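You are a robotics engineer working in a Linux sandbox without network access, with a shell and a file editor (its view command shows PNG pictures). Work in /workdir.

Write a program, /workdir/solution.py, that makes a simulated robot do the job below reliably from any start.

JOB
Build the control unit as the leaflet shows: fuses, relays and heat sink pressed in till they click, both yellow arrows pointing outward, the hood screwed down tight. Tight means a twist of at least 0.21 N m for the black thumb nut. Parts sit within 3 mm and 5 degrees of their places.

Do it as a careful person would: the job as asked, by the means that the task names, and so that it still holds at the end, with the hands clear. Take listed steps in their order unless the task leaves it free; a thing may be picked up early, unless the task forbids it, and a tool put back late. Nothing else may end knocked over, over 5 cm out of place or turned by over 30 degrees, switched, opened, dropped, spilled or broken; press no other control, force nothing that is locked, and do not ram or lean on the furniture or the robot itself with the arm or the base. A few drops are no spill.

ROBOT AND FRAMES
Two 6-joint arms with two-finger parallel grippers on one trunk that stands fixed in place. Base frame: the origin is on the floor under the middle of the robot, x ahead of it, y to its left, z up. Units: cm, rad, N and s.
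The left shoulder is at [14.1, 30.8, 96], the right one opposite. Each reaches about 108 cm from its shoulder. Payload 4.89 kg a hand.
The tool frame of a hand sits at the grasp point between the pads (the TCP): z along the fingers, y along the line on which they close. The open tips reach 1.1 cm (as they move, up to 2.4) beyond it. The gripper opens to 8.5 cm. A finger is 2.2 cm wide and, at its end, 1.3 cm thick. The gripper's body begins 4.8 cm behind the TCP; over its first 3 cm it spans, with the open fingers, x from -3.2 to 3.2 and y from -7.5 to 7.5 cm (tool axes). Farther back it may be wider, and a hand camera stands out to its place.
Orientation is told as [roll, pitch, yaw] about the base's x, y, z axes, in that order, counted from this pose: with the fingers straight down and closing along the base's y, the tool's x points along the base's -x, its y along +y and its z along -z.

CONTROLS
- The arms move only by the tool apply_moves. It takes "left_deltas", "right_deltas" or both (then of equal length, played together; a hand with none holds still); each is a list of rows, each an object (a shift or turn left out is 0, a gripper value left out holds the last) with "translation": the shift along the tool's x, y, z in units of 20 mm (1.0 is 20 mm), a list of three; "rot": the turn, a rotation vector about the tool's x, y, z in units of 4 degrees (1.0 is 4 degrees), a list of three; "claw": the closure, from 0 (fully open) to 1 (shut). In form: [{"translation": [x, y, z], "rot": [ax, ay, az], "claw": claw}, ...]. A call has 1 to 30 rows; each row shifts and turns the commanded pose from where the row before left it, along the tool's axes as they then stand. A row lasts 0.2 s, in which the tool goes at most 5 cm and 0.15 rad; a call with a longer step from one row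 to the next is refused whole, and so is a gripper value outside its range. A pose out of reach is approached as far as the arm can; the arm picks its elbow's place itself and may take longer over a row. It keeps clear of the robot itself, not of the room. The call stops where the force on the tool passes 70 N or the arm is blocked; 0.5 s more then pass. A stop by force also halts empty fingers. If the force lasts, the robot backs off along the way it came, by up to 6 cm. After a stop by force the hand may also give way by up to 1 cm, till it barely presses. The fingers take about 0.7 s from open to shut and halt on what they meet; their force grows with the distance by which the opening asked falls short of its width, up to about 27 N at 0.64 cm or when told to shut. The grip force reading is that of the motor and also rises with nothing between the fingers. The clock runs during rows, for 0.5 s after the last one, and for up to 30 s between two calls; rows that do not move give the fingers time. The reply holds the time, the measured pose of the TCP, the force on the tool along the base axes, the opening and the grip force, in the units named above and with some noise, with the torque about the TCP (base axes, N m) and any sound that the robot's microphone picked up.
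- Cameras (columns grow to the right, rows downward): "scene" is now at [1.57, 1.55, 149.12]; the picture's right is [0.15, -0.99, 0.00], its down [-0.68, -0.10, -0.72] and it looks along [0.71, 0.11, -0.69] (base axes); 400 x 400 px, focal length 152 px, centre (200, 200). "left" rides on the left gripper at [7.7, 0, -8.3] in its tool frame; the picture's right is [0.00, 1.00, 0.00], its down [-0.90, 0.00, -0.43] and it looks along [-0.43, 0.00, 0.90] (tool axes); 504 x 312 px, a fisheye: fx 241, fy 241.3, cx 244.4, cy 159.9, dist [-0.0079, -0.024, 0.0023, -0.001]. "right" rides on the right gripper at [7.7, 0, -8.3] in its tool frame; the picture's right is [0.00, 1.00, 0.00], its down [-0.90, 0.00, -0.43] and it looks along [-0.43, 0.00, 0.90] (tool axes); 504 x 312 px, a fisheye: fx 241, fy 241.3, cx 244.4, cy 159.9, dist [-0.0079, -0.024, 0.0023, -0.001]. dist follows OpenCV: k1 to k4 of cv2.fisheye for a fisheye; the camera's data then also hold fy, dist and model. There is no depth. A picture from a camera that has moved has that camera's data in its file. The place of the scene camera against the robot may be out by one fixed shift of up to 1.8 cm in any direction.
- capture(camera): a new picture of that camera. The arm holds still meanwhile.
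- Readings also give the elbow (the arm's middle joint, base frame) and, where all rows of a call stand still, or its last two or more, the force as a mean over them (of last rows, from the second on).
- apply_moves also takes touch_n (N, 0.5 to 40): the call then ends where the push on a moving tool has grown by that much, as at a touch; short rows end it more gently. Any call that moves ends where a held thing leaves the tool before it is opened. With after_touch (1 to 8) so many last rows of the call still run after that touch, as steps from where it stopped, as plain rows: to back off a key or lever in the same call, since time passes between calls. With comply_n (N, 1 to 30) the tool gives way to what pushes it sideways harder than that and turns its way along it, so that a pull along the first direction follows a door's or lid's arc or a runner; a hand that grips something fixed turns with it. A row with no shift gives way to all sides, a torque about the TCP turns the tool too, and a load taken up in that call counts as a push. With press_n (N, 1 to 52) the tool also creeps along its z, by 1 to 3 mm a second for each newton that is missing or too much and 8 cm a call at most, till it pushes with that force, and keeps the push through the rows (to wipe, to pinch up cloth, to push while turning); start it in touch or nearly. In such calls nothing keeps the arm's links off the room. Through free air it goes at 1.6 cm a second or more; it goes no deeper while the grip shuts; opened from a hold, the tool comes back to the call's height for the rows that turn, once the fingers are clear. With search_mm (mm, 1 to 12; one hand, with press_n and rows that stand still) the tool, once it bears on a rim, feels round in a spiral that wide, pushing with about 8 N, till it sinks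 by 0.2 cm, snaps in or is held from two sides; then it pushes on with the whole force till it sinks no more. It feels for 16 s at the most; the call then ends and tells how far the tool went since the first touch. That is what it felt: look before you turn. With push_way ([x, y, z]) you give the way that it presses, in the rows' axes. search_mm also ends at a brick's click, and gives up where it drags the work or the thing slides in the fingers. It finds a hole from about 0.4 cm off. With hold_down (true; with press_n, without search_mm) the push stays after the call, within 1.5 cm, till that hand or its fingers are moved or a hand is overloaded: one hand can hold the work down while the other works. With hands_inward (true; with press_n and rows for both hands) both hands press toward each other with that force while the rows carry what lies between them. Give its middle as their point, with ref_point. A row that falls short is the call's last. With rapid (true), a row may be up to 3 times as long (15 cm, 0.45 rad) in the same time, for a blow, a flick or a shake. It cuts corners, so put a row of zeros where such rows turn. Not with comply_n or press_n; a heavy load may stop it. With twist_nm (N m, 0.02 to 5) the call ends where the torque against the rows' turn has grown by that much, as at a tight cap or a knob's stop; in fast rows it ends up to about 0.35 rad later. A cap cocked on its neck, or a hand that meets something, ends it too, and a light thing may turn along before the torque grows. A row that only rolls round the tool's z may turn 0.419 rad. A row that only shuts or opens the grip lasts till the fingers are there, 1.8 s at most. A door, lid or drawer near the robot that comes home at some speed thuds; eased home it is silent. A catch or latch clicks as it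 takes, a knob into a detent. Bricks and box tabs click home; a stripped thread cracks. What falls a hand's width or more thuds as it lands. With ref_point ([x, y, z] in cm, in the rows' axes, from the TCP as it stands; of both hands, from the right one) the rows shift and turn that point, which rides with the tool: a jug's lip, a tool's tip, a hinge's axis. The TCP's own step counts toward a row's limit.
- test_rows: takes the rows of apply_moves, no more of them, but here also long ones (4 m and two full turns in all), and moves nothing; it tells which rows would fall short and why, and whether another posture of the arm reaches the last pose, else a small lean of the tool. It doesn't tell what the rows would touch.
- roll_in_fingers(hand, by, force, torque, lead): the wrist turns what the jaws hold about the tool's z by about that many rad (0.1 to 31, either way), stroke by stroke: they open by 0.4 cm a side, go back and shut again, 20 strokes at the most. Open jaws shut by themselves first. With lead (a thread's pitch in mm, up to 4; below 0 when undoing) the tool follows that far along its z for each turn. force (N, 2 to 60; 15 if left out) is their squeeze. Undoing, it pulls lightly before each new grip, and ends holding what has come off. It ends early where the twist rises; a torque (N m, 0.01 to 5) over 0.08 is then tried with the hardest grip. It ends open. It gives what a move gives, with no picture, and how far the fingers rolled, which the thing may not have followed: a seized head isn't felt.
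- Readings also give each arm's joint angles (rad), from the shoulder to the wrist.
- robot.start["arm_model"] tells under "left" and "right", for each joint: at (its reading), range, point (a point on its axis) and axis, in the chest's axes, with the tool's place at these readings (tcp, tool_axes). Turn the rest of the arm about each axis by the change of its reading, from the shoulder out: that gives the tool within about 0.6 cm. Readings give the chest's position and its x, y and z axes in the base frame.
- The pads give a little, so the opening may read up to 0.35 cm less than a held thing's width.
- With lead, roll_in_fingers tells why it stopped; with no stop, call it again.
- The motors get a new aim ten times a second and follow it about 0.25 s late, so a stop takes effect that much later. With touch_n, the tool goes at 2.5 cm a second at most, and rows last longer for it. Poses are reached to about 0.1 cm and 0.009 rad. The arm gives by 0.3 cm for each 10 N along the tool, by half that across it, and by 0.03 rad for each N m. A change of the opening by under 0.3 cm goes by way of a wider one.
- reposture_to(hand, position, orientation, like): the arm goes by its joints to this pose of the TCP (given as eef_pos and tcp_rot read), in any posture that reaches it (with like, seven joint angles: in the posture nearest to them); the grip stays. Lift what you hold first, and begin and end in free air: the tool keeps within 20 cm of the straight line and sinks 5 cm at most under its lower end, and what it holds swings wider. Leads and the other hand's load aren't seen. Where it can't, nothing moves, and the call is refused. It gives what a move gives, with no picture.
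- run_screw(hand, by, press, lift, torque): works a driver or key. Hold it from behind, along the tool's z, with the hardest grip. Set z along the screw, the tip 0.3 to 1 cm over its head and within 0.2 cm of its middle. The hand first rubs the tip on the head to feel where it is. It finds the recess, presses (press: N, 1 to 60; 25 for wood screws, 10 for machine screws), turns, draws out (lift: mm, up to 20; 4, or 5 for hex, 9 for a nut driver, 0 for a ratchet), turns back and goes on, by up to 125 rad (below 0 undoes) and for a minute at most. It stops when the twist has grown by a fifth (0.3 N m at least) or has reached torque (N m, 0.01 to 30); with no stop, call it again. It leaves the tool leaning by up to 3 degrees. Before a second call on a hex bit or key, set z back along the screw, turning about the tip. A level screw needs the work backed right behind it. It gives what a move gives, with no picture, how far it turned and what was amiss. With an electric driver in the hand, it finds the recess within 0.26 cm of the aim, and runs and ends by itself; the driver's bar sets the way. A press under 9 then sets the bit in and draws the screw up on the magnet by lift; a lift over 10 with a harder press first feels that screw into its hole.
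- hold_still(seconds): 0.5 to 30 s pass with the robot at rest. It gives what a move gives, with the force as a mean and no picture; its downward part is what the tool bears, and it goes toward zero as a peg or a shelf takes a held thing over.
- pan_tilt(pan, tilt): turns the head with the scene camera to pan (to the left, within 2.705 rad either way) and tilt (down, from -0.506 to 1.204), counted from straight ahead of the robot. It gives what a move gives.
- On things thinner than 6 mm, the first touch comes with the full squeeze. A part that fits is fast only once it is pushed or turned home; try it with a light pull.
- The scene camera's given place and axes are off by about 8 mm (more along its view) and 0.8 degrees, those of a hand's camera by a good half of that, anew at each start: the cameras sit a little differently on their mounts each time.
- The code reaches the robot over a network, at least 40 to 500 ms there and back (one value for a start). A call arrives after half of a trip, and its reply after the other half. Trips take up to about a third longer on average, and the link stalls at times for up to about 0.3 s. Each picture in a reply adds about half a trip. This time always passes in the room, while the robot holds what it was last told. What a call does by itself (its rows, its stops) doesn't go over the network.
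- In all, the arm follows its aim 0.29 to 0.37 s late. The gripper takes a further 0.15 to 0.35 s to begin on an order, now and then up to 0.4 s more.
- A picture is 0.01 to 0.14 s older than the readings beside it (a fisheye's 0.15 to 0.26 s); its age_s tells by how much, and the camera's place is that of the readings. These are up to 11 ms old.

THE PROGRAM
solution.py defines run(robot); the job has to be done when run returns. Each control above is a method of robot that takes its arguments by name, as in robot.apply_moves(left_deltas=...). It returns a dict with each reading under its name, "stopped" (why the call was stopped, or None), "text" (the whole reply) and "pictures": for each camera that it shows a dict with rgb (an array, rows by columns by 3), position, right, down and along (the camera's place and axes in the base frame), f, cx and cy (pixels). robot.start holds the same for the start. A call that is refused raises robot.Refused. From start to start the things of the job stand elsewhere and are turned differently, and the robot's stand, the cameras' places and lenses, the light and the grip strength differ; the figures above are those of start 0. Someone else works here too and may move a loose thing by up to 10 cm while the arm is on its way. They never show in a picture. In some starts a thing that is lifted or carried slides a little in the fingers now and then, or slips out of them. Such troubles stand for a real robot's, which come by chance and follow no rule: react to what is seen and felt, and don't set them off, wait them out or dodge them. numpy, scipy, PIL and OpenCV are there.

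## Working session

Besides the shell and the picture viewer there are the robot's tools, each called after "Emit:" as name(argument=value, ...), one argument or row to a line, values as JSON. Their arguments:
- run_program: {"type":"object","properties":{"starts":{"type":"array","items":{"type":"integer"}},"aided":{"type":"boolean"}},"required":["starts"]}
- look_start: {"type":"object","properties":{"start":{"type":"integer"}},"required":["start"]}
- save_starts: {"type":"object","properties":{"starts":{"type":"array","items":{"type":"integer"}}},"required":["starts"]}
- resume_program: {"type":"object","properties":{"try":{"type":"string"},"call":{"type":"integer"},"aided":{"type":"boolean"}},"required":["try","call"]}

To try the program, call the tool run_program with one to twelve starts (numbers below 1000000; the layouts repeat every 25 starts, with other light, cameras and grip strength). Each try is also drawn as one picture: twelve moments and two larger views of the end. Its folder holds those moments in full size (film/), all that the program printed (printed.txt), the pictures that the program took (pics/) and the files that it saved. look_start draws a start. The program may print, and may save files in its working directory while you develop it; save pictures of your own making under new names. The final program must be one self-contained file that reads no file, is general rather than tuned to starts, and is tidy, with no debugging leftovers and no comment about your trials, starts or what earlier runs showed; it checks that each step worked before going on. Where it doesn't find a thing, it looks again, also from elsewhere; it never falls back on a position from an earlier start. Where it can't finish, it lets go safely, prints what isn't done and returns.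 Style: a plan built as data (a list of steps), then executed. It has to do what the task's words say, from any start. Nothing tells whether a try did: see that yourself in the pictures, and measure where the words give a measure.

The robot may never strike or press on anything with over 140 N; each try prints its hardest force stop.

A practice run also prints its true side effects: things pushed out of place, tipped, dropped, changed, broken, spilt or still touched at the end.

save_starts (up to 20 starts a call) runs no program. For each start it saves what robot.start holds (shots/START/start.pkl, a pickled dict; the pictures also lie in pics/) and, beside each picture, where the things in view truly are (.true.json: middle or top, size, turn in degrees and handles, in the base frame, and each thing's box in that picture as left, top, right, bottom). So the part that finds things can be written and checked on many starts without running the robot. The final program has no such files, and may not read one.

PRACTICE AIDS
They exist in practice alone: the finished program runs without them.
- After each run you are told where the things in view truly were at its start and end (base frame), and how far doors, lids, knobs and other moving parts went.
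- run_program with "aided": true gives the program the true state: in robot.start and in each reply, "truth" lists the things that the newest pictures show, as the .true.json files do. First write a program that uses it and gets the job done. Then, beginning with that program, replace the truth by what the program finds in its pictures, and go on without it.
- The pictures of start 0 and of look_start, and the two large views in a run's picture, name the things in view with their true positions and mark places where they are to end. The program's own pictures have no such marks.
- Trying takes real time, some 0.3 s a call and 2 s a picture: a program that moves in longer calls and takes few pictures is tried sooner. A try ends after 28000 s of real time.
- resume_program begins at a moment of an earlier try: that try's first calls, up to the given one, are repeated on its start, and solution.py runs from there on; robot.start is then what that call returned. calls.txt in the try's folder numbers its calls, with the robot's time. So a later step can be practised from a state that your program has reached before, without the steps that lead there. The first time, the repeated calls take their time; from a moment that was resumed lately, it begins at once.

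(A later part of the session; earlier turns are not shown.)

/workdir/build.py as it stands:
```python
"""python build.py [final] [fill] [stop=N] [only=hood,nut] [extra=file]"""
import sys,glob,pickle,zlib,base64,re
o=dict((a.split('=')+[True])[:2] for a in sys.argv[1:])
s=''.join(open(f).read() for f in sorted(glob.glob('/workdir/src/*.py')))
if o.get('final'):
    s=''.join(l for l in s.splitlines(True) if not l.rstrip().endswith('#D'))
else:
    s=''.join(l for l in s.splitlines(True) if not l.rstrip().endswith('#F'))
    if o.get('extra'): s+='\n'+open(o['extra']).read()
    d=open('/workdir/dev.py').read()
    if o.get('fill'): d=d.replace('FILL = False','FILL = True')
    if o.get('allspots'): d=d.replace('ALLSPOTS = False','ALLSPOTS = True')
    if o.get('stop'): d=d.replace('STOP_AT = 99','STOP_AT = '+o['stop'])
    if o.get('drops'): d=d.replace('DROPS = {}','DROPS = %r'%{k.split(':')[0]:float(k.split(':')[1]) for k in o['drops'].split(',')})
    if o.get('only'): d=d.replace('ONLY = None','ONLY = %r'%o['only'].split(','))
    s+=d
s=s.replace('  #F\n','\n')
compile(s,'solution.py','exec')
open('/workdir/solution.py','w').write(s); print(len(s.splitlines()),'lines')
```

```bash
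cd /workdir; cat src/g_*.py src/h_*.py src/i_*.py
```

```text
# ---------------------------------------------------------------- the plan

# A kind of part, the thing that takes it, its pose there, and how it is made fast.
Step = collections.namedtuple("Step", "kind host seat finish")

PLAN = [
    *[Step("spacer", "chassis", flat(*place, PLATE_TOP), "set") for place in STUDS],
    Step("board", "chassis", flat(0, 0, PLATE_TOP + SPACER_HEIGHT), "set"),
    *[Step("fuse", "board", flat(*place, 1.11), "click") for place in FUSE_CLIPS],
    Step("sink", "board", flat(*SINK_SOCKET, BOARD_TOP), "click"),
    *[Step("relay", "board", flat(*place, BOARD_TOP), "click") for place in RELAY_SOCKETS],
    Step("inlet", "chassis", flat(*INLET_POCKET, PLATE_TOP), "set"),
    Step("fan", "chassis", flat(*FAN_POCKET, PLATE_TOP, np.pi), "set"),
    Step("hood", "chassis", flat(0, 0, PLATE_TOP), "set"),
    *[Step("nut", "hood", flat(*place, HOOD_TOP), "screw") for place in PILLARS],
]
STOCK = collections.Counter(["chassis", "rest"] + [step.kind for step in PLAN])

# The forces tried in turn to bring a part to its seat, how near it must come (None: it must click),
# and the size of the sideways steps that are tried if it sticks at the entry.
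Finish = collections.namedtuple("Finish", "pushes home probe")

FINISHES = {
    "set": Finish((7, 9), 0.3, 0.15),
    "click": Finish((9, 14, 19, 24), None, 0.15),
    "screw": Finish((6, 8), THREAD + 0.2, 0.22),
}
PROBES = [(0, 0), (1, 0), (-1, 0), (0, 0.8), (0, -0.8), (2, 0), (-2, 0)]
THUMB_PUSHES = (20, 30)

# Where the fingertips go in the part's frame, its widths along y and x (None: not to be gripped so),
# how far above its seat it is clear of what guides it in, and from which height down it is surely guided.
Handling = collections.namedtuple("Handling", "tips widths entry guided")

HANDLING = {
    "spacer": Handling((0, 0, 0.2), (1.18, None), 2.17, 0.9),
    "board": Handling((-0.6, 0, 0.9), (2.8, None), 0.97, 0.4),
    "fuse": Handling((0, 0, -0.35), (1.0, None), 0.6, 0.2),
    "sink": Handling((0, 0, 1.0), (2.2, 3.0), 0.46, 0.25),
    "relay": Handling((0, 0, 1.1), (2.1, 2.8), 0.57, 0.3),
    "inlet": Handling((0, 0, 1.5), (5.0, 2.0), 0.93, 0.45),
    "fan": Handling((0, 0, 3.0), (5.0, 1.5), 1.09, 0.55),
    "hood": Handling((0, 0, 6.9), (1.14, None), 1.65, 0.6),
    "nut": Handling((0, 0, 0.55), (2.76, None), 1.41, THREAD + 0.33),
}

# The tool's pose in the part's frame, the width between the pads and how far the fingers lean along the pads.
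# A grasp that serves to set a toppled part up also has that part's next lie, and the frame that goes with it.
Grasp = collections.namedtuple("Grasp", "tool width lean next_lie next_frame", defaults=(0, None, None))

LEANS = (0, 0.2, -0.2, 0.35, -0.35, 0.5, -0.5, 0.65, -0.65, 0.78, -0.78)


def handling(kind, lie):
    if lie == UPRIGHT:
        return HANDLING[kind]
    length, width, height = shape_of(kind, lie).extent
    return Handling((0, 0, max(0.15, height - 2.2)), (2 * width, None if lie.tip % QUARTER else 2 * length), None, None)


def headroom(thing):
    """How far the hand must rise from its grasp for the fingertips to pass over the thing."""
    return thing.shape.extent[2] - handling(thing.kind, thing.lie).tips[2] + 0.8


def symmetries(period):
    return np.arange(0, 2 * np.pi - 0.01, period or np.pi / 12)


def drawback(grasp):
    if grasp.next_lie:
        return abs(abs(grasp.lean) - 1)
    return 3 * slant(grasp.tool) - abs(grasp.lean) + 0.1 * grasp.width


def tool_at(tips, yaw, lean, width):
    """The tool's pose with leaning fingers, the pads' lowest corners staying at the height of tips."""
    corner = np.copysign(1.1, lean)
    return frame(tips, hand_axes(yaw)) @ nudge((corner - 1.3 * lean, 0, 0, 0, -lean, 0)) @ frame((-corner, 0, -fingertip(width)))


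@functools.lru_cache(None)
def grasps(kind, lie, cramped):
    """The ways to grip a part, the plainest first. In cramped places the pads may also hold it by their edges."""
    tips, widths = handling(kind, lie)[:2]
    turns = (0, np.pi) if period_of(kind, lie) else symmetries(0)
    rolls = {"fuse": (0, 0.2, -0.2), "hood": (0, 0.2, -0.2, 0.4, -0.4, 0.6, -0.6)}.get(kind, (0,))
    leans = LEANS[3:7] if kind == "fuse" and not cramped else LEANS
    shifts = [(aside, 0, -up) for up in (0, 0.2) for aside in (0, 0.8, -0.8)] if cramped else [(0, 0, 0)]
    bar = frame((0, 0, HANDLE_HEIGHT if kind == "hood" else 0))
    found = [Grasp(bar @ nudge((0, 0, 0, roll, 0, 0)) @ inv(bar) @ tool_at(put(frame(tips, hand_axes(yaw)), shift), yaw, lean, width), width, lean)
             for side, width in zip((0, QUARTER), widths) if width
             for shift, yaw, roll, lean in itertools.product(shifts, np.add(turns, side), rolls, leans)]
    return sorted(found, key=drawback)


@functools.lru_cache(None)
def rightings(kind, lie):
    """The grasps, from the side of a toppled part's top, that allow to tip it back by up to a quarter turn."""
    tips, (width, _) = handling(kind, lie)[:2]
    next_lie = Lie(lie.spin, lie.tip - QUARTER) if lie.tip > QUARTER else UPRIGHT
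    found = []
    for angle, (yaw, share) in itertools.product(symmetries(period_of(kind, lie)), ((0, -0.67), (0, -0.58), (np.pi, 0.5))):
        lean, spin = share * (lie.tip - next_lie.tip), flat(0, 0, 0, angle)
        found.append(Grasp(spin @ tool_at(tips, yaw, lean, width), width, lean, next_lie, spin @ tipped(kind, lie) @ inv(tipped(kind, next_lie))))
    return sorted(found, key=drawback)


# ---------------------------------------------------------------- getting about

HIGH = 112.0        # the TCP's height for moves before the bench is known
MARGIN = 1.8        # kept from all things while travelling


def viewpoint(target, distance, yaw, lean=(0, 0)):
    """The tool pose whose camera looks at target from this far."""
    camera = frame(rotation=hand_axes(yaw, lean)) @ CAMERA_MOUNT
    return frame(target - camera[:3, 2] * distance - camera[:3, 3], hand_axes(yaw, lean))


class Pilot:
    """Takes one hand at a time over the bench, clear of all that is known to be there."""

    def __init__(self, robot):
        self.robot = robot
        self.arms = [Arm(robot, side) for side in ("left", "right")]
        self.scene = None
        self.busy = None          # the arm that is over the bench

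    def gap(self, arm, T):
        balls = arm.balls(T, arm.opening, arm.load is not None)
        return min(self.scene.clearance(balls), (balls[:, 2] - balls[:, 3]).min() - self.scene.level)

    def usable(self, arm, T):
        return arm.spare_reach(T) > 0.7 and self.gap(arm, T) > MARGIN

    def passable(self, arm, start, goal, margin):
        return all(arm.spare_reach(T) > 0.1 and self.gap(arm, T) > margin for T in arm.between(start, goal, 1.5, 0.15))

    def clear_height(self, arm, T):
        """The least height, from that of T up, at which the hand is clear of everything."""
        heights = np.arange(T[2, 3], HIGH + 10, 0.75)
        return next((z for z in heights if self.gap(arm, arm.drawn_in(at_height(T, z))) > MARGIN), HIGH + 10)

    def route(self, arm, goal, step):
        """A clear way to goal, or None. A load is kept low."""
        start = arm.pose
        first, last = (min(1.0, self.gap(arm, T) - 0.15) for T in (start, goal))
        ends = [at_height(T, min(start[2, 3], goal[2, 3])) if arm.load else T for T in (start, goal)]
        if self.passable(arm, start, goal, MARGIN) and (not arm.load or abs(start[2, 3] - goal[2, 3]) < 2):
            return [goal]
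        for pull in (0, 8, 18, 30):
            corners = [ends[0]] + [arm.drawn_in(T, pull) for T in ends if pull] + [ends[1]]
            line = [ends[0]] + [T for leg in zip(corners, corners[1:]) for T in arm.between(*leg, step)]
            heights = [self.clear_height(arm, T) for T in line]
            heights[0], heights[-1] = max(heights[0], start[2, 3]), max(heights[-1], goal[2, 3])
            way = [arm.drawn_in(at_height(T, z)) for T, z in zip(line, maximum_filter1d(heights, 3))] + [goal]
            if all(self.passable(arm, *leg) for leg in zip([start] + way, way, [first] + [0.7] * (len(line) - 1) + [last])):
                return way
        return None

    def travel(self, arm, goal, opening=None):
        if self.busy not in (None, arm):
            self.park(self.busy)
        self.busy = arm
        if opening:
            arm.grip(opening)
        step = 1.6 if arm.load else 3.0
        way = self.route(arm, goal, step)
        if way is None:
            raise Trouble("there is no clear way for the %s hand" % arm.side)
        induce(self, arm, way, step)  #D
        arm.go(*way, step=1.2 * step, rest=3)

    def park(self, arm):
        """Takes the hand aside, as far as the wall allows."""
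        places = np.array([(40, 56, 108), (42, 36, 108)]) * (1, np.sign(arm.shoulder[1]), 1)
        self.busy = arm
        self.travel(arm, frame(places[int(self.scene.before_wall(places[0]) < 20)], hand_axes(0)))
        self.busy = None

    def view_from(self, arm, poses):
        """A picture from the first of these tool poses that the hand can take, or None."""
        for T in itertools.islice((T for T in map(arm.drawn_in, poses) if self.usable(arm, T)), 2):
            try:
                self.travel(arm, T)
                if arm.opening < FULL_OPENING - 0.5:
                    arm.grip(FULL_OPENING)
                return arm.look()
            except Trouble as trouble:  #D
                log("view", trouble); brag("NOVIEW(%s)" % str(trouble)[:30])  #D
            except Trouble:  #F
                continue  #F
        return None

    def look_at(self, target, distance, swing=0.0, arms=None):
        """A picture of this place from about this far, or None where no hand gets there."""
        def poses(arm):
            return [viewpoint(target, distance + more, arm.outward(target) + swing + aside)
                    for more in (0, 3, 6, 10) for aside in (0, 0.7, -0.7, 1.4, -1.4)]

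        def shortfall(arm):
            return max(arm.stretch(poses(arm)[0]) - arm.span, 0)

        hands = [arm for arm in arms or self.arms if arm.calibrated and shortfall(arm) < 14]
        views = (self.view_from(arm, poses(arm)) for arm in sorted(hands, key=lambda arm: shortfall(arm) - 4 * (arm is self.busy)))
        return next(filter(None, views), None)


# ---------------------------------------------------------------- finding things

# From where the chassis is seen for the calibration: the hand's turn, its lean (outward, leftward) and the distance.
CALIBRATION = [(0, (0, 0), 42), (0, (0.1, 0.5), 25), (0, (0.1, -0.5), 25), (-1.5, (0, 0), 25),
               (0, (0.4, 0), 28), (1.5, (0, 0), 25), (2.6, (0, 0), 25)]


def viewing_distance(kind):
    return 17 + 1.5 * SHAPES[kind].extent[:2].max()


class Scout(Pilot):
    """Finds the bench and the things on it."""

    @property
    def fitter(self):
        """The arm that is nearest to the chassis."""
        return self.arms[0]

    def face_bench(self):
        picture, (pan, tilt) = self.robot.start["pictures"]["scene"], self.robot.start["head pan, tilt"]
        for swing in (0, 0.4, -0.4, 0.9, -0.9):
            if swing:
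                self.robot.pan_tilt(pan=pan + swing, tilt=tilt)
                picture = self.robot.capture(camera="scene")["pictures"]["scene"]
            bench = find_bench(picture)
            if bench is not None:
                return Scene(*bench)
        raise Trouble("the bench is not in sight")

    def overview(self, inward, swing):
        """Pictures from high above, in a row along the bench."""
        scene, views = self.scene, []
        for along in np.array([-0.3, -0.1, 0.1, 0.3]) * scene.size[0]:
            place = put(scene.bench, (along, inward - scene.size[1] / 2, HIGH - scene.bench[2, 3]))
            T = frame(place, hand_axes(heading(scene.bench) + np.pi / 2 + swing))
            views.append(self.view_from(min(self.arms, key=lambda arm: arm.stretch(T) - 8 * (arm is self.busy)), [T]))
        return list(filter(None, views))

    def find_chassis(self):
        """Measures the bench and finds the large things on it."""
        scene = self.scene
        tag("survey")  #D
        for inward, swing in ((15, 0.0), (22, 0.5), (8, -0.5)):
            views = self.overview(inward, swing)
            if views:
                scene.measure_bench(views)
                if not scene.all("leaflet"):
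                    scene.find_leaflet(views)
                scene.notice(views)
            if scene.all("chassis") and scene.all("leaflet"):
                break
        if not scene.all("chassis"):
            raise Trouble("the chassis is not in sight")
        return scene.all("chassis")[0]

    def survey(self):
        """Finds the bench and the chassis, calibrates the cameras and takes stock of the parts."""
        self.scene = self.face_bench()
        for arm in self.arms:
            arm.go(at_height(arm.pose, HIGH), rest=0)
        self.park(self.arms[1])
        self.busy = self.arms[0]
        chassis = self.find_chassis()
        chassis.fitted = True
        self.arms.sort(key=lambda arm: arm.stretch(frame(chassis.place, DOWN)))
        if not any(self.calibrate(self.fitter, chassis) for _ in range(2)):
            raise Trouble("the pictures of the chassis do not agree")
        self.calibrate(self.arms[1], chassis)
        audit(self, "calibrated")  #D
        self.search(STOCK, chassis.place, 25)
        audit(self, "survey")  #D

    def calibrate(self, arm, chassis):
        """Finds how the camera sits on its mount, from pictures of the chassis taken all round it; tells whether they agree."""
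        scene, outward, start = self.scene, arm.outward(chassis.place), chassis.pose
        tag("calibrate")  #D
        views = [self.view_from(arm, [viewpoint(chassis.place, distance + more, outward + swing, turn((0, 0, outward))[:2, :2] @ lean)
                                      for more in (0, 4, 8)]) for swing, lean, distance in CALIBRATION]
        views, others = list(filter(None, views)), scene.near(chassis, 30)
        if len(views) < 3:
            return False
        spread = [0.6] * 3 + [0.01] * 3 + ([1.5, 1.5, 0.5, 0.05] if arm is self.fitter else [0.3, 0.3, 0, 0.01])
        x = solve(chassis.shape, views, lambda x, view: (start @ flat(*x[6:]), view.given @ nudge(x[:6])),
                  spread, others, (12, 10, 8, 6, 4, 3, 2, 1.5))
        arm.lens, pose = nudge(x[:6]), start @ flat(*x[6:])
        arm.calibrated = match(chassis.shape, pose, views, others) > 0.35
        log("calibration", arm.side, x, match(chassis.shape, pose, views, others), len(views))  #D
        if arm.calibrated:
            if arm is self.fitter:
                scene.set_level(pose[2, 3])
                chassis.pose = pose
            scene.notice(views)
        return arm.calibrated

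    def sweep(self, spots, centre, distance, swing=0.0, arms=None):
        """Yields close pictures, outward from centre, till all these spots have been shown."""
        target = centre
        while len(spots):
            spot = spots[(np.linalg.norm(spots - centre, axis=1) + 0.7 * np.linalg.norm(spots - target, axis=1)).argmin()]
            apart = np.linalg.norm(spots - spot, axis=1)
            target = spots[apart < 11].mean(0)
            tag("search")  #D
            view = self.look_at(target, distance, swing, arms)
            spots = spots[apart > 6]
            if view:
                yield view
                spots = spots[~self.scene.shown(spots, view, distance + 4)]

    def search(self, kinds, *sweep):
        """Looks over the free parts of the mat till all things of these kinds are known."""
        scene = self.scene
        views = self.sweep(scene.spots(["leaflet", *SIGNS]), *sweep)
        while any(scene.lacks(kind) for kind in kinds) and (view := next(views, None)):
            scene.notice([view])

    def examine(self, kind, place):
        """The part that pictures from three sides show at this place, or None."""
        tag("examine " + kind)  #D
        views = []
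        for swing in (0, 1.5, -1.5):
            views += filter(None, [self.look_at(place, viewing_distance(kind), swing, [view.arm for view in views[:1]])])
        thing = self.scene.identify(kind, views, place) if len(views) > 1 else None
        brag("EXAM(%s)" % ("%.2f/%.1f/%.2f" % (thing.evidence, thing.lie.tip, slant(thing.pose)) if thing else ""))  #D
        return thing

    def search_stray(self, kind, *sweep):
        """Looks everywhere for a small part that may have fallen and may lie anyhow; gives it, or None."""
        scene, examined = self.scene, []
        for view in self.sweep(scene.spots(["leaflet"]), *sweep):
            strays = scene.strays(kind, view)
            log("strays", ["%.2f %s" % (t.evidence, t.place.round(1)) for t in strays[:4]])  #D
            for stray in strays[:6]:
                if all(np.linalg.norm(stray.place - place) > 1.5 for place in examined):
                    examined.append(stray.place)
                    if thing := self.examine(kind, stray.place):
                        scene.things.append(thing)
                        return thing
        return None

    def find(self, kind, near):
        """A loose thing of this kind that a close look has just confirmed: a lost one, else the one nearest to this place."""
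        scene, distance = self.scene, viewing_distance(kind)
        searches = [(0.0, None), (1.3, self.arms[1:]), (-1.3, self.arms[:1])]
        for _ in range(8):
            if scene.lacks(kind) and searches:
                sweep = scene.last_seen.get(kind, near), distance + 4, *searches.pop(0)
                if kind not in LARGE and (stray := self.search_stray(kind, *sweep)):
                    return stray
                if kind in LARGE or not searches:
                    self.search([kind], *sweep)
            if scene.loose(kind):
                thing = min(scene.surest(kind), key=lambda thing: np.linalg.norm(thing.place - near))
                tag("hover " + kind)  #D
                scene.notice(list(filter(None, [self.look_at(thing.place, distance)])))
                audit(self, "hover")  #D
                if thing in scene.things:
                    return thing
        raise Missing("no %s is in sight" % kind)
```

```bash
cd /workdir; cat src/j_*.py; cat dev.py
```

```text
# ---------------------------------------------------------------- building

ATTEMPTS = 8
SWINGS = (0, 0.5, -0.5, 1.1, -1.1, 1.8, -1.8, 2.6, -2.6)        # turns that a part may be given when it is put down


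class Builder(Scout):
    """Carries out the steps of the plan."""

    def seat_of(self, step):
        return self.scene.all(step.host)[0].pose @ step.seat

    def above_seat(self, arm, step):
        return arm.load_pose[2, 3] - self.seat_of(step)[2, 3]

    # ------------------------------------------------------------ choosing a grasp

    def comfort(self, arm, thing, pose, grasp, slack):
        """How well the hand, open by slack, fits round the thing at this pose; below zero where it does not."""
        T = pose @ grasp.tool
        if min(arm.spare_reach(T), arm.spare_reach(raised(T, 4))) < 0.5:
            return -10
        balls = arm.balls(T, grasp.width + slack)
        own = (thing.shape.distance(put(inv(pose), balls[:, :3])) - balls[:, 3]).min()
        large = balls[balls[:, 3] > 1]
        gap = min(self.scene.clearance(balls, [thing]), (large[:, 2] - large[:, 3]).min() - self.scene.level - 1, 10 * own + 0.5)
        return gap + 0.1 if gap < -0.1 else min(gap + 0.1, 0.9) + 0.03 * (np.pi - abs(arm.roll(T)))

    def best_turn(self, arm, thing, step, grasp):
        """Of the turns in which the thing fits its seat, the best for the hand: (comfort, turn)."""
        seat = self.seat_of(step)
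        return max((self.comfort(arm, thing, seat @ flat(0, 0, 0, angle), grasp, 0.4), angle) for angle in symmetries(thing.period))

    def best_grasp(self, arm, thing, options, slack, step=None):
        """The best of these grasps for the arm, or None. Given a step, it must also serve to fit the thing."""
        best, placing = (-np.inf, None), None
        for grasp in options:
            if 2 - drawback(grasp) < best[0]:
                break
            picking = self.comfort(arm, thing, thing.pose, grasp, slack)
            if picking > 0:
                if placing is None or thing.period:
                    placing = self.best_turn(arm, thing, step, grasp)[0] if step else 1
                if placing > 0 and picking + placing - drawback(grasp) > best[0]:
                    best = picking + placing - drawback(grasp), grasp
        return best[1]

    def onward_grasp(self, arm, thing, step, slack):
        """A grasp with which the arm can fit the thing, or set it up if it is toppled; or None."""
        if thing.lie != UPRIGHT:
            return self.best_grasp(arm, thing, rightings(thing.kind, thing.lie), slack)
        options = [grasp for grasp in grasps(thing.kind, UPRIGHT, False) if thing.kind in ("hood", "fuse") or not grasp.lean]
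        return self.best_grasp(arm, thing, options, slack, step)

    def choose(self, thing, step):
        """The arm, the grasp and the slack with which to pick the thing up, and whether it can then be fitted at once."""
        hands = [arm for arm in self.arms if arm.calibrated]
        if slant(thing.pose) < 0.1:
            for arm in hands if thing.kind == "hood" or thing.lie != UPRIGHT else hands[:1]:
                if grasp := self.onward_grasp(arm, thing, step, 1.2):
                    return arm, grasp, 1.2, thing.lie == UPRIGHT
        for (cramped, slack), arm in itertools.product(((False, 1.2), (True, 1.2), (True, 0.5)), hands):
            if grasp := self.best_grasp(arm, thing, grasps(thing.kind, thing.lie, cramped), slack):
                return arm, grasp, slack, False
        self.scene.forget(thing)
        raise Trouble("the %s is out of reach" % thing.kind)

    # ------------------------------------------------------------ picking up and putting down

    def take(self, step):
        """Picks up a part for this step. One that cannot go straight to its seat is first set up within easy reach."""
        near = self.seat_of(step)[:3, 3]
        for _ in range(6):
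            thing = self.find(step.kind, near)
            arm, grasp, slack, ready = self.choose(thing, step)
            steady = thing.lie == UPRIGHT and slant(thing.pose) < 0.1
            self.pick(arm, thing, grasp, slack)
            if ready:
                return arm
            if grasp.next_lie:
                brag("RIGHT%.2f" % grasp.lean)  #D
                arm.hold = arm.hold @ grasp.next_frame
                thing = arm.load = Thing(thing.kind, arm.load_pose, grasp.next_lie)
            self.put_down(arm, step)
            near = thing.place
            if not steady:
                self.scene.forget(thing)
        raise Trouble("the %s cannot be gripped so that it goes in" % step.kind)

    def pick(self, arm, thing, grasp, slack):
        scene = self.scene
        log('grasp', arm.side, grasp.width, slant(grasp.tool), slack, arm.roll(thing.pose @ grasp.tool))  #D
        self.travel(arm, raised(thing.pose @ grasp.tool, headroom(thing)), grasp.width + 1.3 * slack)
        scene.forget(thing)
        tag("close " + thing.kind)  #D
        pose, quality = scene.track(thing, [arm.look()], 0.4, 0.05)
        log("close look", quality, pose_error(thing.pose, pose), versus(thing.kind, pose))  #D
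        if quality < 0.75 * SIGNS[thing.kind].match:
            raise Trouble("the %s is not where it was" % thing.kind)
        thing.pose, goal = pose, pose @ grasp.tool
        arm.correct(arm.pose, at_height(goal, arm.pose[2, 3]))
        if arm.move(at_height(arm.pose, goal[2, 3]), step=0.5, touch_n=5):
            brag("touch%.2f" % (arm.pose[2, 3] - goal[2, 3]))  #D
            if arm.pose[2, 3] > goal[2, 3] + 0.25:
                raise Trouble("the fingers met something above the %s" % thing.kind)
            arm.go(raised(arm.pose, 0.12))
        arm.grip(0)
        log("gripped", arm.opening, arm.force, pose_error(arm.pose, goal))  #D
        if abs(arm.opening + 0.15 - grasp.width) > 0.35:
            raise Trouble("the fingers did not close on the %s" % thing.kind)
        along_pads = put(inv(goal), arm.pose[:3, 3]) * (1, 0, 1)
        arm.load, arm.hold, arm.width = thing, inv(grasp.tool @ frame(along_pads)), grasp.width
        arm.go(raised(arm.pose, MARGIN + 0.3), step=1.0)
        tag("held " + thing.kind)  #D
        self.check_hold(arm, arm.look())

    def check_hold(self, arm, view):
        """Notices where the load has slid down in the fingers."""
        thing = arm.load
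        if not arm.holding:
            raise Trouble("the %s has slipped out" % thing.kind)
        thing.pose = arm.load_pose
        keep(hold=arm.hold, kind=thing.kind, lens=arm.lens)  #D
        drops = np.arange(-0.6, 1.31, 0.05)
        qualities = np.array([match(thing.shape, raised(thing.pose, -drop), [view]) for drop in drops])
        drop, gain = drops[qualities.argmax()], qualities.max() - qualities[np.abs(drops) < 0.16].max()
        log("hold", arm.opening, qualities.max(), drop, gain, versus(thing.kind, thing.pose, view.tool))  #D
        if gain > 0.12:
            brag("SLID%.2f" % drop)  #D
            thing.pose = raised(thing.pose, -drop)
            arm.hold = inv(arm.pose) @ thing.pose

    def free_spot(self, arm, step):
        """The nearest pose on the mat where arm can leave its load, if possible so that the fitting hand can take it on."""
        thing, scene, grasp = arm.load, self.scene, Grasp(inv(arm.hold), arm.width)
        (x, y, _), yaw = arm.load_pose[:3, 3], heading(arm.load_pose)
        tips = handling(thing.kind, thing.lie).tips
        shifts = [(0, 0)] + [reach * unit(angle) for reach in range(2, 50, 2) for angle in np.linspace(0, 2 * np.pi, 6 + 2 * reach)[1:]]
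        spots = sorted((np.hypot(*shift) + 8 * abs(swing), *shift, swing) for shift in shifts for swing in SWINGS)
        for handy, (_, dx, dy, swing) in itertools.product((True, False), spots):
            pose = flat(x + dx, y + dy, scene.level - thing.shape.bottom, yaw + swing)
            if handy and self.fitter.stretch(frame(put(pose, tips) + (0, 0, 10), DOWN)) > self.fitter.span - 1.5:
                continue
            balls = np.c_[put(pose, thing.shape.balls[:, :3]), thing.shape.balls[:, 3]]
            if (scene.inside_bench(balls[:, :3]).min() > 4 and scene.clearance(balls) > 2.5 and self.comfort(arm, thing, pose, grasp, 2) > 0.6
                    and (not handy or self.onward_grasp(self.fitter, thing.at(pose), step, 3))):
                return pose
        raise Trouble("there is no room to put the %s down" % thing.kind)

    def put_down(self, arm, step):
        spot = self.free_spot(arm, step)
        log("spot", spot[:3, 3], heading(spot)); brag("down")  #D
        self.travel(arm, raised(spot, MARGIN + 0.3) @ inv(arm.hold))
        arm.move(raised(spot, -1.0) @ inv(arm.hold), step=0.3, touch_n=4)
        log("down", pose_error(arm.load_pose, spot))  #D
        self.release(arm, spot, 1.6)

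    def release(self, arm, pose, slack):
        """Opens the fingers by slack and lifts them off the load, which now has this pose."""
        thing, arm.load = arm.load, None
        thing.pose = pose
        self.scene.things.append(thing)
        arm.grip(arm.width + slack)
        arm.go(raised(arm.pose, headroom(thing) + 0.7), step=1.0, rest=0)

    # ------------------------------------------------------------ fitting

    def follow_unit(self, step, view):
        """Measures where the unit stands now, by the thing that takes this step's part or by the hood over it."""
        scene = self.scene
        host = ([hood for hood in scene.all("hood") if hood.fitted] + scene.all(step.host))[0]
        others = [thing for thing in scene.near(host) if thing.fitted]
        others += [arm.load for arm in self.arms if arm.load and arm.load.kind != "hood"]
        best, wanted = (host.pose, 0.0), 0.2 if step.kind == "hood" else 0.35
        for reach, swing in ((0.3, 0.01), (1.2, 0.12), (10, 0.3)):
            best = max(best, scene.track(host, [view], reach, swing, others), key=lambda result: result[1])
            log("host", reach, best[1], pose_error(host.pose, best[0]), versus(host.kind, best[0]))  #D
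            if best[1] > wanted:
                scene.shift_unit(best[0] @ inv(host.pose))
                return
            brag("WIDE")  #D
        raise Trouble("the %s is not where it was" % host.kind)

    def align(self, arm, step, angle):
        """Brings the load straight over its seat, by pictures that show both."""
        for _ in range(4):
            view = arm.look()
            self.check_hold(arm, view)
            self.follow_unit(step, view)
            goal = at_height(self.seat_of(step), arm.load_pose[2, 3]) @ flat(0, 0, 0, angle)
            log("align", pose_error(arm.load_pose, goal))  #D
            if np.linalg.norm(goal - arm.load_pose) > 2:
                raise Trouble("the unit has been moved")
            if not arm.correct(arm.load_pose, goal):
                break

    def push_home(self, arm, step):
        """Lowers the load and pushes it; tells whether it has entered its seat."""
        finish, arm.sounds = FINISHES[step.finish], ""
        arm.move(raised(arm.pose, -self.above_seat(arm, step) - 0.4), step=0.2, touch_n=4)
        log("lowered", self.above_seat(arm, step), arm.force, brief(arm.reply))  #D
        brag("t%.2f" % self.above_seat(arm, step))  #D
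        for force in finish.pushes:
            if not (arm.clicked if finish.home is None else self.above_seat(arm, step) < finish.home):
                arm.press(force)
                log("pressed", force, self.above_seat(arm, step), arm.force, brief(arm.reply))  #D
                brag("p%.2f" % self.above_seat(arm, step))  #D
        return arm.clicked or self.above_seat(arm, step) < HANDLING[step.kind].guided

    def insert(self, arm, step):
        """Brings the load into its seat, feeling about for it if need be; gives the pose that it has there."""
        thing, entry = arm.load, HANDLING[step.kind].entry
        angle = self.best_turn(arm, thing, step, Grasp(inv(arm.hold), arm.width))[1]
        tag("seat " + thing.kind)  #D
        goal = self.seat_of(step) @ flat(0, 0, 0, angle) @ inv(arm.hold)
        lift = next((lift for lift in entry + 0.7 + np.arange(12) if self.gap(arm, raised(goal, lift)) > 0.2), entry + 0.7)
        self.travel(arm, raised(goal, lift))
        self.align(arm, step, angle)
        if lift > entry + 1:
            arm.go(raised(arm.pose, entry + 0.7 - self.above_seat(arm, step)), step=0.5, touch_n=6, rest=3)
            self.align(arm, step, angle)
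        height = arm.pose[2, 3]
        for offset in np.array(PROBES) * FINISHES[step.finish].probe:
            if offset.any():
                brag("probe")  #D
                arm.go(at_height(arm.pose, height), step=0.5, touch_n=10, rest=3)
                self.align(arm, step, angle)
                arm.go(arm.pose @ frame((*offset, 0)), step=0.5, rest=3)
            if self.push_home(arm, step):
                return self.seat_of(step) @ flat(0, 0, 0, angle)
        raise Trouble("the %s does not go in" % thing.kind)

    def thumb(self, arm, thing):
        """Presses on a part in its socket with the shut fingers, in the middle and toward each end, till it clicks."""
        arm.grip(0)
        axes = hand_axes(yaw_and_lean(arm.pose)[0])
        for along in (0, 0.8, -0.8):
            if arm.clicked:
                break
            above = frame(put(thing.pose, (along, 0, thing.shape.extent[2] + fingertip(0) + 1)), axes)
            arm.go(above, step=1.0)
            arm.move(raised(above, -1.4), step=0.2, touch_n=4)
            for force in THUMB_PUSHES:
                if not arm.clicked:
                    arm.press(force)
                    log("thumb", along, force, arm.pose[2, 3] - above[2, 3] + 1, arm.force, brief(arm.reply)); brag("TH%.2f" % (arm.pose[2, 3] - above[2, 3] + 1))  #D
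            arm.go(above, step=1.0)

    def screw_down(self, arm, step):
        """Turns the nut down its stud till the twist shows that it is tight. One that jams is taken off again."""
        lowest = self.seat_of(step)[2, 3] + HANDLING[step.kind].tips[2] + fingertip(arm.width)
        rolled, whole = 0.0, 2 * np.pi * THREAD / PITCH
        while rolled < 1.8 * whole:
            angle, stop = arm.screw(10.4)
            rolled += angle
            log("rolled", rolled, arm.force, stop, brief(arm.reply))  #D
            if stop:
                break
            arm.go(at_height(arm.pose, lowest + THREAD * max(1 - rolled / whole, 0)))
        brag("r%.1f" % rolled)  #D
        tight = "twist" in (stop or "")
        if tight and rolled > 0.8 * whole:
            return
        while tight and rolled > -2 * np.pi:
            arm.screw(-10.4)
            rolled -= 10.4
        arm.grip(0)
        raise Trouble("the nut does not run down its stud")

    def fit(self, arm, step):
        """Fits the load. A click or the twist shows that it is home; where there is neither, a picture has to."""
        thing, pose = arm.load, self.insert(arm, step)
        if step.finish == "screw":
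            self.screw_down(arm, step)
        thing.fitted = True
        self.release(arm, pose, 0.4)
        if step.finish == "click" and not arm.clicked:
            self.thumb(arm, thing)
            if not arm.clicked:
                print("No click was heard from a %s." % thing.kind)
        if step.finish != "screw" and not arm.clicked:
            self.inspect(arm, step, thing)

    def inspect(self, arm, step, thing):
        """Checks that the part sits in its seat, the right way round, now that the hand has left it."""
        self.travel(arm, arm.drawn_in(raised(arm.pose, 5)))
        arm.grip(FULL_OPENING)
        tag("done " + thing.kind)  #D
        for swing in (None, 1.2, -1.2):
            view = arm.look() if swing is None else self.look_at(thing.place, viewing_distance(thing.kind), swing, [arm])
            if view is None:
                continue
            self.follow_unit(step, view)
            others = self.scene.near(thing)
            keep(pose=thing.pose, kind=thing.kind, lens=arm.lens)  #D
            pose = refine(thing.shape, thing.pose, [view], (0.05, 0.05, 0.4, 0.05, 0.05, 0.02), others)
            log("done", match(thing.shape, pose, [view], others), pose_error(thing.pose, pose), versus(thing.kind, thing.pose), arm.sounds)  #D
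            if thing.kind in ARROWED and arrow_way(view, thing) < 0:
                break
            if match(thing.shape, pose, [view], others) > 0.6 * SIGNS[thing.kind].match and abs(pose[2, 3] - thing.place[2]) < 0.45:
                return
            brag("RELOOK")  #D
        self.scene.forget(thing)
        raise Trouble("the %s does not sit right" % thing.kind)

    # ------------------------------------------------------------ whole steps

    def free_hand(self, step):
        """After trouble: puts down what the busy hand still holds, and lifts it clear."""
        arm = self.busy
        if arm is None:
            return
        arm.play([{}, {}])
        if arm.holding:
            if arm.move(raised(arm.pose, HANDLING[step.kind].entry + 1), step=0.5, touch_n=10):
                self.release(arm, arm.load_pose, 0.4)
            else:
                self.put_down(arm, step)
            return
        if arm.load:
            after_slip(self, arm, arm.load)  #D
            self.scene.last_seen[arm.load.kind], arm.load = arm.load_pose[:3, 3], None
        arm.grip(arm.opening + 1)
        arm.move(arm.drawn_in(raised(arm.pose, 6)), step=1.0, touch_n=10)

    def carry_out(self, step):
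        """Does one step; after trouble it begins again, with a fresh look at the part."""
        for attempt in range(1, ATTEMPTS + 1):
            try:
                if attempt > 1:
                    self.free_hand(step)
                self.fit(self.take(step), step)
                return
            except (Trouble, self.robot.Refused) as trouble:
                log("TROUBLE", trouble); brag("TROUBLE(%s)" % str(trouble)[:40].replace("the ", ""))  #D
                if attempt == ATTEMPTS or isinstance(trouble, Missing):
                    raise

    def withdraw(self, step):
        """Leaves the bench with empty hands."""
        for _ in range(3):
            try:
                if self.busy and self.busy.load:
                    self.free_hand(step)
                if self.busy:
                    self.park(self.busy)
            except (Trouble, self.robot.Refused) as trouble:
                print("While withdrawing: %s." % trouble)


def run(robot):
    builder, todo = Builder(robot), list(PLAN)
    try:
        builder.survey()
        while todo:
            if checkpoint(builder, len(PLAN) - len(todo)): todo.pop(0); continue  #D
            builder.carry_out(todo[0])
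            todo.pop(0)
    except (Trouble, robot.Refused) as trouble:
        print("Stopped: %s." % trouble)
    builder.withdraw(todo[0] if todo else None)
    print("Not fitted: %s." % ", ".join(step.kind for step in todo) if todo else "The control unit is built.")


# ================= development logging (not part of the final program)
import pickle as _pk, time as _time, traceback as _tb, base64 as _b64, zlib as _zl
np.set_printoptions(precision=3, suppress=True, linewidth=220)
LOG = []; SEEN = {}; STATES = {}
FILL = False
STOP_AT = 99
ALLSPOTS = False
NAMES = {'board':'control board','spacer':'white spacer','fan':'cooling fan','inlet':'mains inlet','hood':'clear hood','fuse':'cartridge fuse','relay':'plug-in relay','sink':'heat sink','nut':'black thumb nut','rest':'fuse rest','chassis':'steel chassis','leaflet':'leaflet'}
KIND = {v: k for k, v in NAMES.items()}
def truthing(t):
    k = KIND.get(t['name'])
    if not k: return None
    T = flat(*t['centre'][:2], t['centre'][2] if k == 'fuse' else t['foot_top_z'][0], np.radians(t['yaw']) + (np.pi if k == 'fan' else 0))
    if k == 'leaflet': T = T @ flat(0, -9.65, 0)
    u = Thing(k, T); u.tilt = t.get('tilt', 0); return u
def _fmt(a):
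    if isinstance(a, (float, np.floating)): return '%.3f' % a
    return str(a)
def log(*a):
    t = ' '.join(map(_fmt, a)).replace("the force on the tool changed by as much as was asked; the commanded pose now lies on the row's line, as far along as the tool got", 'TOUCH')
    for side in ('left', 'right'): t = t.replace(side + '_wrist_torque', 'tq').replace(side + '_gripper_width', 'w').replace(side + '_finger_force', 'ff').replace(side + '_mean force', 'mf').replace(' (%s hand)' % side, '')
    LINES.append('[%d %.0fs %s] %s' % (SPY.n, SPY.last.get('clock', 0), SPY.tag, t))
LINES = []; BRAG = []; ONLY = None
def brag(t): BRAG.append(t)
def keep(**k): LOG[-1].setdefault('kept', {}).update(k)
def after_slip(builder, arm, lost):
    log('slipped', arm.load_pose[:3, 3]); FELL.append((lost.kind, arm.load_pose[:3, 3], builder))
FELL = []
def fell_report():
    kind, place, builder = FELL[-1]
    c = [t for t in SPY.truth or [] if KIND.get(t['name']) == kind and np.linalg.norm(t['centre'][:2] - place[:2]) < 14 and not any(k.kind == kind and np.linalg.norm(k.place[:2] - t['centre'][:2]) < 1 for k in builder.scene.things)]
    if c:
        t = min(c, key=lambda t: np.linalg.norm(t['centre'] - place)); FELL.pop()
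        local = put(inv(builder.scene.all('chassis')[0].pose), t['centre'])
        log('fell', t, place, local); brag('fell %s tilt %s' % (local.round(1), t.get('tilt')))
def fell(kind, place):
    c = [t for t in SPY.truth or [] if KIND.get(t['name']) == kind]
    if not c: return ''
    t = min(c, key=lambda t: np.linalg.norm(t['centre'] - place)); return 'TRUE %s yaw %s tilt %s' % (t['centre'], t['yaw'], t.get('tilt'))
DROPS = {}; DROPPED = collections.Counter(); RNG = None
def induce(builder, arm, way, step):
    global RNG
    if RNG is None: RNG = np.random.default_rng(int(abs(builder.scene.level) * 1e6) % 2 ** 31)
    number = max(STATES, default=-1)
    if not arm.load or not SPY.tag.startswith('seat') or DROPPED[number] or RNG.random() > DROPS.get(arm.load.kind, 0): return
    DROPPED[number] += 1
    line = [T for leg in zip([arm.pose] + way, way) for T in arm.between(*leg, 1.2 * step)]
    if len(line) < 4: return
    k = int(RNG.integers(1, len(line) - 2)); arm.go(*line[:k], step=1.3 * step, rest=0)
    T = arm.pose; kind = arm.load.kind
    if kind not in ('hood', 'board'):
        for _ in range(5):
            U = frame(arm.load_pose[:3, 3] + (0, 0, 0.5), turn(np.r_[RNG.normal(0, 0.35, 2), 0])) @ frame(-arm.load_pose[:3, 3]) @ T
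            if builder.gap(arm, U) > 0.8 and arm.spare_reach(U) > 0.5: arm.go(U, rest=2); break
    SPY._r.apply_moves(**{arm.side + '_deltas': [{'claw': float(np.clip(1 - (arm.width + 2) / 8.5, 0, 1))}, {}, {}]})
    arm.go(*line[k:k + 2], step=1.3 * step); arm.grip(0)
    raise Trouble('DROP %s' % kind)
def tag(t): SPY.tag = t
def brief(reply):
    plain = ('clock', 'eef_pos', 'tcp_rot', 'wrist_force', 'joint', 'elbow', 'chest', 'head pan', 'truth')
    other = 'right_' if SPY.side == 'left' else 'left_'
    return ' | '.join(l for l in reply['text'].split('\n') if not any(p in l.split(':')[0] for p in plain) and not l.startswith(other) and not l.startswith('stopped in row'))
def versus(kind, pose, tool=None):
    c = [u for u in map(truthing, SPY.truth or []) if u and u.kind == kind]
    if not c: return ''
    u = min(c, key=lambda u: np.linalg.norm(u.place - pose[:3, 3]))
    return 'truth-est %s yaw %.1f tilt %s' % (((u.place - pose[:3, 3]) @ (np.eye(3) if tool is None else tool[:3, :3])).round(2), np.degrees(wrap(heading(u.pose) - heading(pose), u.period or 1e-9)), u.tilt)
def audit(builder, what):
    scene = builder.scene
    T = [u for u in map(truthing, SEEN.values()) if u and u.kind != 'leaflet']
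    if what != 'calibrated': SEEN.clear()
    out = []; used = set()
    for u in T:
        c = [t for t in scene.things if t.kind == u.kind and np.linalg.norm(t.place[:2] - u.place[:2]) < 2.5]
        if c:
            t = min(c, key=lambda t: np.linalg.norm(t.place - u.place)); used.add(t); d = np.linalg.norm(t.place[:2] - u.place[:2]); a = np.degrees(wrap(heading(u.pose) - heading(t.pose), u.period or 1e-9))
            if what in ('survey', 'calibrated') or d > 0.6 or abs(a) > 6: out.append('%s %.1f/%.0f' % (u.kind, d, a))
        else:
            out.append('**MISSED %s %s' % (u.kind, u.place.round(1)))
            if what == 'survey': brag('missed-' + u.kind)
            if FILL and what == 'survey': scene.things.append(u)
    if T and what in ('survey', 'calibrated'): out += ['**EXTRA %s %s' % (t.kind, t.place.round(1)) for t in scene.things if t not in used and t.kind != 'leaflet']
    counts = collections.Counter(t.kind for t in scene.things)
    if out or not T: log(what, '; '.join(out), dict(counts) if what != 'hover' or not T else '')
class Done(BaseException): pass
def checkpoint(builder, number):
    if ONLY and PLAN[number].kind not in ONLY: return True
    STATES[number] = dict(call=SPY.n, level=builder.scene.level, bench=builder.scene.bench, size=builder.scene.size, lens=[a.lens for a in sorted(builder.arms, key=lambda a: a.side)], things=[(t.kind, t.pose, t.fitted) for t in builder.scene.things])
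    LINES.append('======== step %d %s cpu %.0f' % (number, PLAN[number].kind, _time.process_time())); brag('|' + PLAN[number].kind[:3])
    SEEN.clear()
    if number >= STOP_AT: raise Done()
class Spy:
    def __init__(s, robot):
        s._r = robot; s.start = robot.start; s.Refused = robot.Refused; s.last = robot.start; s.n = 0; s.pics = 0; s.tag = ''; s.calls = []; s.truth = None; s.side = 'left'
    def __getattr__(s, name):
        f = getattr(s._r, name)
        def call(**kw):
            r = f(**kw); s.n += 1
            if name == 'capture':
                s.pics += 1
                p = r['pictures'][kw['camera']]
                LOG.append(dict(n=s.n, tag=s.tag, hand=kw['camera'], pic={k: v for k, v in p.items() if k != 'rgb'}, truth=r.get('truth'),
                                last={k: v for k, v in s.last.items() if k not in ('pictures', 'arm_model', 'truth')}))
                s.truth = r.get('truth')
                if FELL: fell_report()
                for t in s.truth or []: SEEN[(t['name'], round(t['centre'][0]), round(t['centre'][1]))] = t
            else:
                s.last = r; s.side = kw.get('hand') or ('left' if 'left_deltas' in kw else 'right')
                s.calls.append(dict(n=s.n, tag=s.tag, name=name, kw={k: (len(v) if 'deltas' in k else v) for k, v in kw.items()}, r={k: v for k, v in r.items() if k not in ('pictures', 'truth')}))
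                extra = [k for k in r if 'sound' in k or 'heard' in k]
                if extra: log('SOUND', {k: r[k] for k in extra}); brag(str(r[extra[0]]))
            return r
        return call
_run = run
def run(robot):
    global SPY
    SPY = Spy(robot); t0 = _time.time(); c0 = _time.process_time()
    try:
        _run(SPY)
    except Done:
        pass
    except Exception:
        LINES.append(_tb.format_exc()); brag('CRASH ' + _tb.format_exc()[-300:])
    finally:
        _pk.dump(dict(log=LOG, calls=SPY.calls, states=STATES, start={k: v for k, v in SPY.start.items() if k not in ('pictures', 'truth')}), open('log.pkl', 'wb'))
        open('dev.txt', 'w').write('\n'.join(LINES) + '\n'); print(' '.join(BRAG))
        print('real %.0f s, cpu %.0f s, calls %d, pictures %d, clock %s' % (_time.time() - t0, _time.process_time() - c0, SPY.n, SPY.pics, SPY.last.get('clock')))
```

```bash
cd /workdir; python build.py final; ls runs | tail -8; cat tl.py dl.py show.py t8.py
```

```text
1813 lines
019_start130
019_start133
019_start135
019_start136
020_start100
020_start102
020_start103
020_start114
import os,glob,pickle,json,sys,time
for f in sorted(glob.glob('/workdir/src/*.py')): exec(compile(open(f).read(),f,'exec'))
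from dl import load,m
np.set_printoptions(precision=3,suppress=True,linewidth=200)
class FakeArm:
    def __init__(s,lens=None): s.lens=np.eye(4) if lens is None else nudge(np.array(lens)); s.opening=8.5; s.calibrated=lens is not None
def mkview(l,arms):
    a=arms[l['hand']]; a.opening=l['last'][l['hand']+'_gripper_width']; v=View(a,l['pic']); v.log=l; return v
NAMES={'board':'control board','spacer':'white spacer','fan':'cooling fan','inlet':'mains inlet','hood':'clear hood','fuse':'cartridge fuse','relay':'plug-in relay','sink':'heat sink','nut':'black thumb nut','rest':'fuse rest','chassis':'steel chassis','leaflet':'leaflet'}
KIND={v:k for k,v in NAMES.items()}
def truthing(t):
    k=KIND.get(t['name'])
    if not k: return None
    T=flat(*t['centre'][:2],t['centre'][2] if k=='fuse' else t['foot_top_z'][0],np.radians(t['yaw']))
    if k=='leaflet': T=T@flat(0,-9.65,0)
    return Thing(k,T)
def draw(view,things,size=None,S=500,others=(),at=None):
    uvs=[visible_edges(t.shape,t.pose,view,[o for o in others if o is not t])[1] for t in things]; uv=np.vstack(uvs+[np.zeros((0,2))])
    if at is not None: c=np.array(at); h=size
    elif len(uv): c=(uv.min(0)+uv.max(0))/2; h=size or (np.ptp(uv,axis=0).max()/2+8)
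    else: c=view.centre; h=160
    f=S/(2*h); M=np.array([[f,0,S/2-f*c[0]],[0,f,S/2-f*c[1]]])
    im=cv2.warpAffine(view.data['rgb'],M,(S,S),flags=cv2.INTER_CUBIC)
    for k,uv in enumerate(uvs):
        for a in uv@M[:,:2].T+M[:,2]: cv2.circle(im,tuple(map(int,np.round(a))),1,[(255,0,0),(0,255,255),(255,0,255)][k%3],-1)
    return im

def report(scene,truth):
    T=[t for t in map(truthing,truth) if t]; used=set(); out=[]
    for t in scene.things:
        c=[(np.linalg.norm(t.place[:2]-u.place[:2]),i) for i,u in enumerate(T) if u.kind==t.kind]
        d,i=min(c) if c else (99,0)
        if d<2.5:
            used.add(i); out.append('%s %.1f/%.0f e%.1f'%(t.kind,d,np.degrees(wrap(heading(t.pose)-heading(T[i].pose)+(np.pi if t.kind=='fan' else 0),t.period or 1e-9)),t.evidence))
        else: out.append('**FALSE %s %s e%.2f'%(t.kind,t.place.round(1),t.evidence))
    out+=['**MISSED %s %s'%(u.kind,u.place.round(1)) for i,u in enumerate(T) if i not in used]
    return '; '.join(out)
def alltruth(L):
    seen={}
    for l in L:
        for t in l['truth'] or []: seen[(t['name'],round(t['centre'][0]),round(t['centre'][1]))]=t
    return list(seen.values())
ALLSPOTS=False
def log(*a): pass
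def tag(*a): pass
def brag(*a): pass
def keep(**a): pass
def induce(*a): pass
def fell(*a): return ""
class FakeRobot:
    def __init__(s,n): s.start=pickle.load(open(f'/workdir/shots/{n}/start.pkl','rb'))
def layout(n):
    seen={}
    for f in glob.glob(f'/workdir/shots/{n}/**/*.true.json',recursive=True):
        d=json.load(open(f)); d=d if isinstance(d,list) else d.get('things',d.get('truth'))
        for t in d: seen[(t['name'],tuple(t['centre']))]=t
    out=[u for u in map(truthing,seen.values()) if u]
    for u in out:
        if u.kind=='fan': u.pose=u.pose@flat(0,0,0,np.pi)
    return out
def fake_builder(n):
    b=Builder(FakeRobot(n)); b.scene=sc=Scene(*find_bench(b.robot.start['pictures']['scene']))
    sc.things=layout(n)
    if not sc.all('chassis'): sc.things.append(Thing('chassis',flat(74.7,26,74,-np.pi/2) if n not in (14,21) else flat(73.3,-38.4,74,-np.pi/4)))
    ch=sc.all('chassis')[0]; ch.fitted=True
    if not sc.all('leaflet'): sc.things.append(Thing('leaflet',ch.pose@flat(8,31.5,0)))
    b.arms.sort(key=lambda a:a.stretch(frame(ch.place,DOWN)))
    return b
def truthing(t):
    k=KIND.get(t['name'])
    if not k: return None
    T=flat(*t['centre'][:2],t['centre'][2] if k=='fuse' else t['foot_top_z'][0],np.radians(t['yaw'])+(np.pi if k=='fan' else 0))
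    if k=='leaflet': T=T@flat(0,-9.65,0)
    u=Thing(k,T); u.tilt=t.get('tilt',0); return u
def setup(run):
    """scene with true loose things at the start, arms with calibrated lenses, log"""
    d=load(run); st=d['states'][min(d['states'])]; last=d['states'][max(d['states'])]
    arms={s:FakeArm() for s in ('left','right')}
    for s,L in zip(('left','right'),last['lens']): arms[s].lens=L; arms[s].calibrated=not np.allclose(L,np.eye(4))
    sc=Scene(st['bench'],st['size']); sc.level=st['level']
    return d,st,arms,sc
import pickle,glob,cv2,numpy as np,os
def load(run):
    if not os.path.isdir(run): run=glob.glob('/workdir/runs/'+run+'*')[0]
    d=pickle.load(open(run+'/log.pkl','rb'))
    fs=[f for f in sorted(glob.glob(run+'/pics/*.png'),key=lambda f:int(os.path.basename(f).split('_')[0])) if not os.path.basename(f).startswith('000')]
    for l,f in zip(d['log'],fs):
        assert l['hand'] in os.path.basename(f),(f,l['hand'])
        l['pic']['rgb']=np.ascontiguousarray(cv2.imread(f)[...,::-1]); l['file']=f
    return d
def m(ims,out,cols=3):
    ims=list(ims)
    while len(ims)%cols: ims.append(ims[0]*0)
    cv2.imwrite(out,np.vstack([np.hstack(ims[i:i+cols]) for i in range(0,len(ims),cols)])[...,::-1])
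"""python show.py RUN n1 n2 ... : zoomed pictures by call number"""
import sys
from dl import *
d=load(sys.argv[1]); o=dict(a.split('=') for a in sys.argv[2:] if '=' in a); ns=[int(a) for a in sys.argv[2:] if '=' not in a]
h=int(o.get('h',110)); S=int(o.get('s',480)); cy=int(o.get('cy',175)); cx=int(o.get('cx',246))
ims=[]
for n in ns:
    l=min(d['log'],key=lambda l:abs(l['n']-n)); f=S/(2*h)
    im=cv2.warpAffine(l['pic']['rgb'],np.array([[f,0,S/2-f*cx],[0,f,S/2-f*cy]]),(S,S),flags=cv2.INTER_CUBIC)
    cv2.putText(im,'%d %s'%(l['n'],l['tag']),(4,16),0,0.55,(255,0,0),2); ims.append(im)
m(ims,o.get('out','/tmp/a.png'),int(o.get('cols',4)))
import sys
from tl import *
def scene_at(d,sc,n):
    st=max((s for s in d['states'].values() if s['call']<=n),key=lambda s:s['call'])
    sc.things=[]
    for k,p,f in st['things']:
        t=Thing(k,p); t.fitted=f; sc.things.append(t)
    return sc
if __name__=='__main__':
  for run,n0,fell in (('019_start126',83,(67.1,19.1)),('019_start133',135,(76.8,30.8)),('019_start135',105,(75.5,-39.9)),('019_start107',139,(77.8,16.2))):
    d,st,arms,sc=setup(run); scene_at(d,sc,n0)
    for l in [l for l in d['log'] if l['n']>=n0][:3]:
        v=mkview(l,arms); t0=time.time(); c=sc.strays('spacer',v)
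        print(run,l['n'],'%.1fs'%(time.time()-t0),'scale %.1f'%v.scale(np.r_[fell,74.6]),[('%.2f %.2f'%(t.evidence,t.closure),'%.1f'%np.linalg.norm(t.place[:2]-fell),'T' if t.lie.tip else 'U','%.0f'%v.scale(t.place)) for t in c[:6]],len(c))
```

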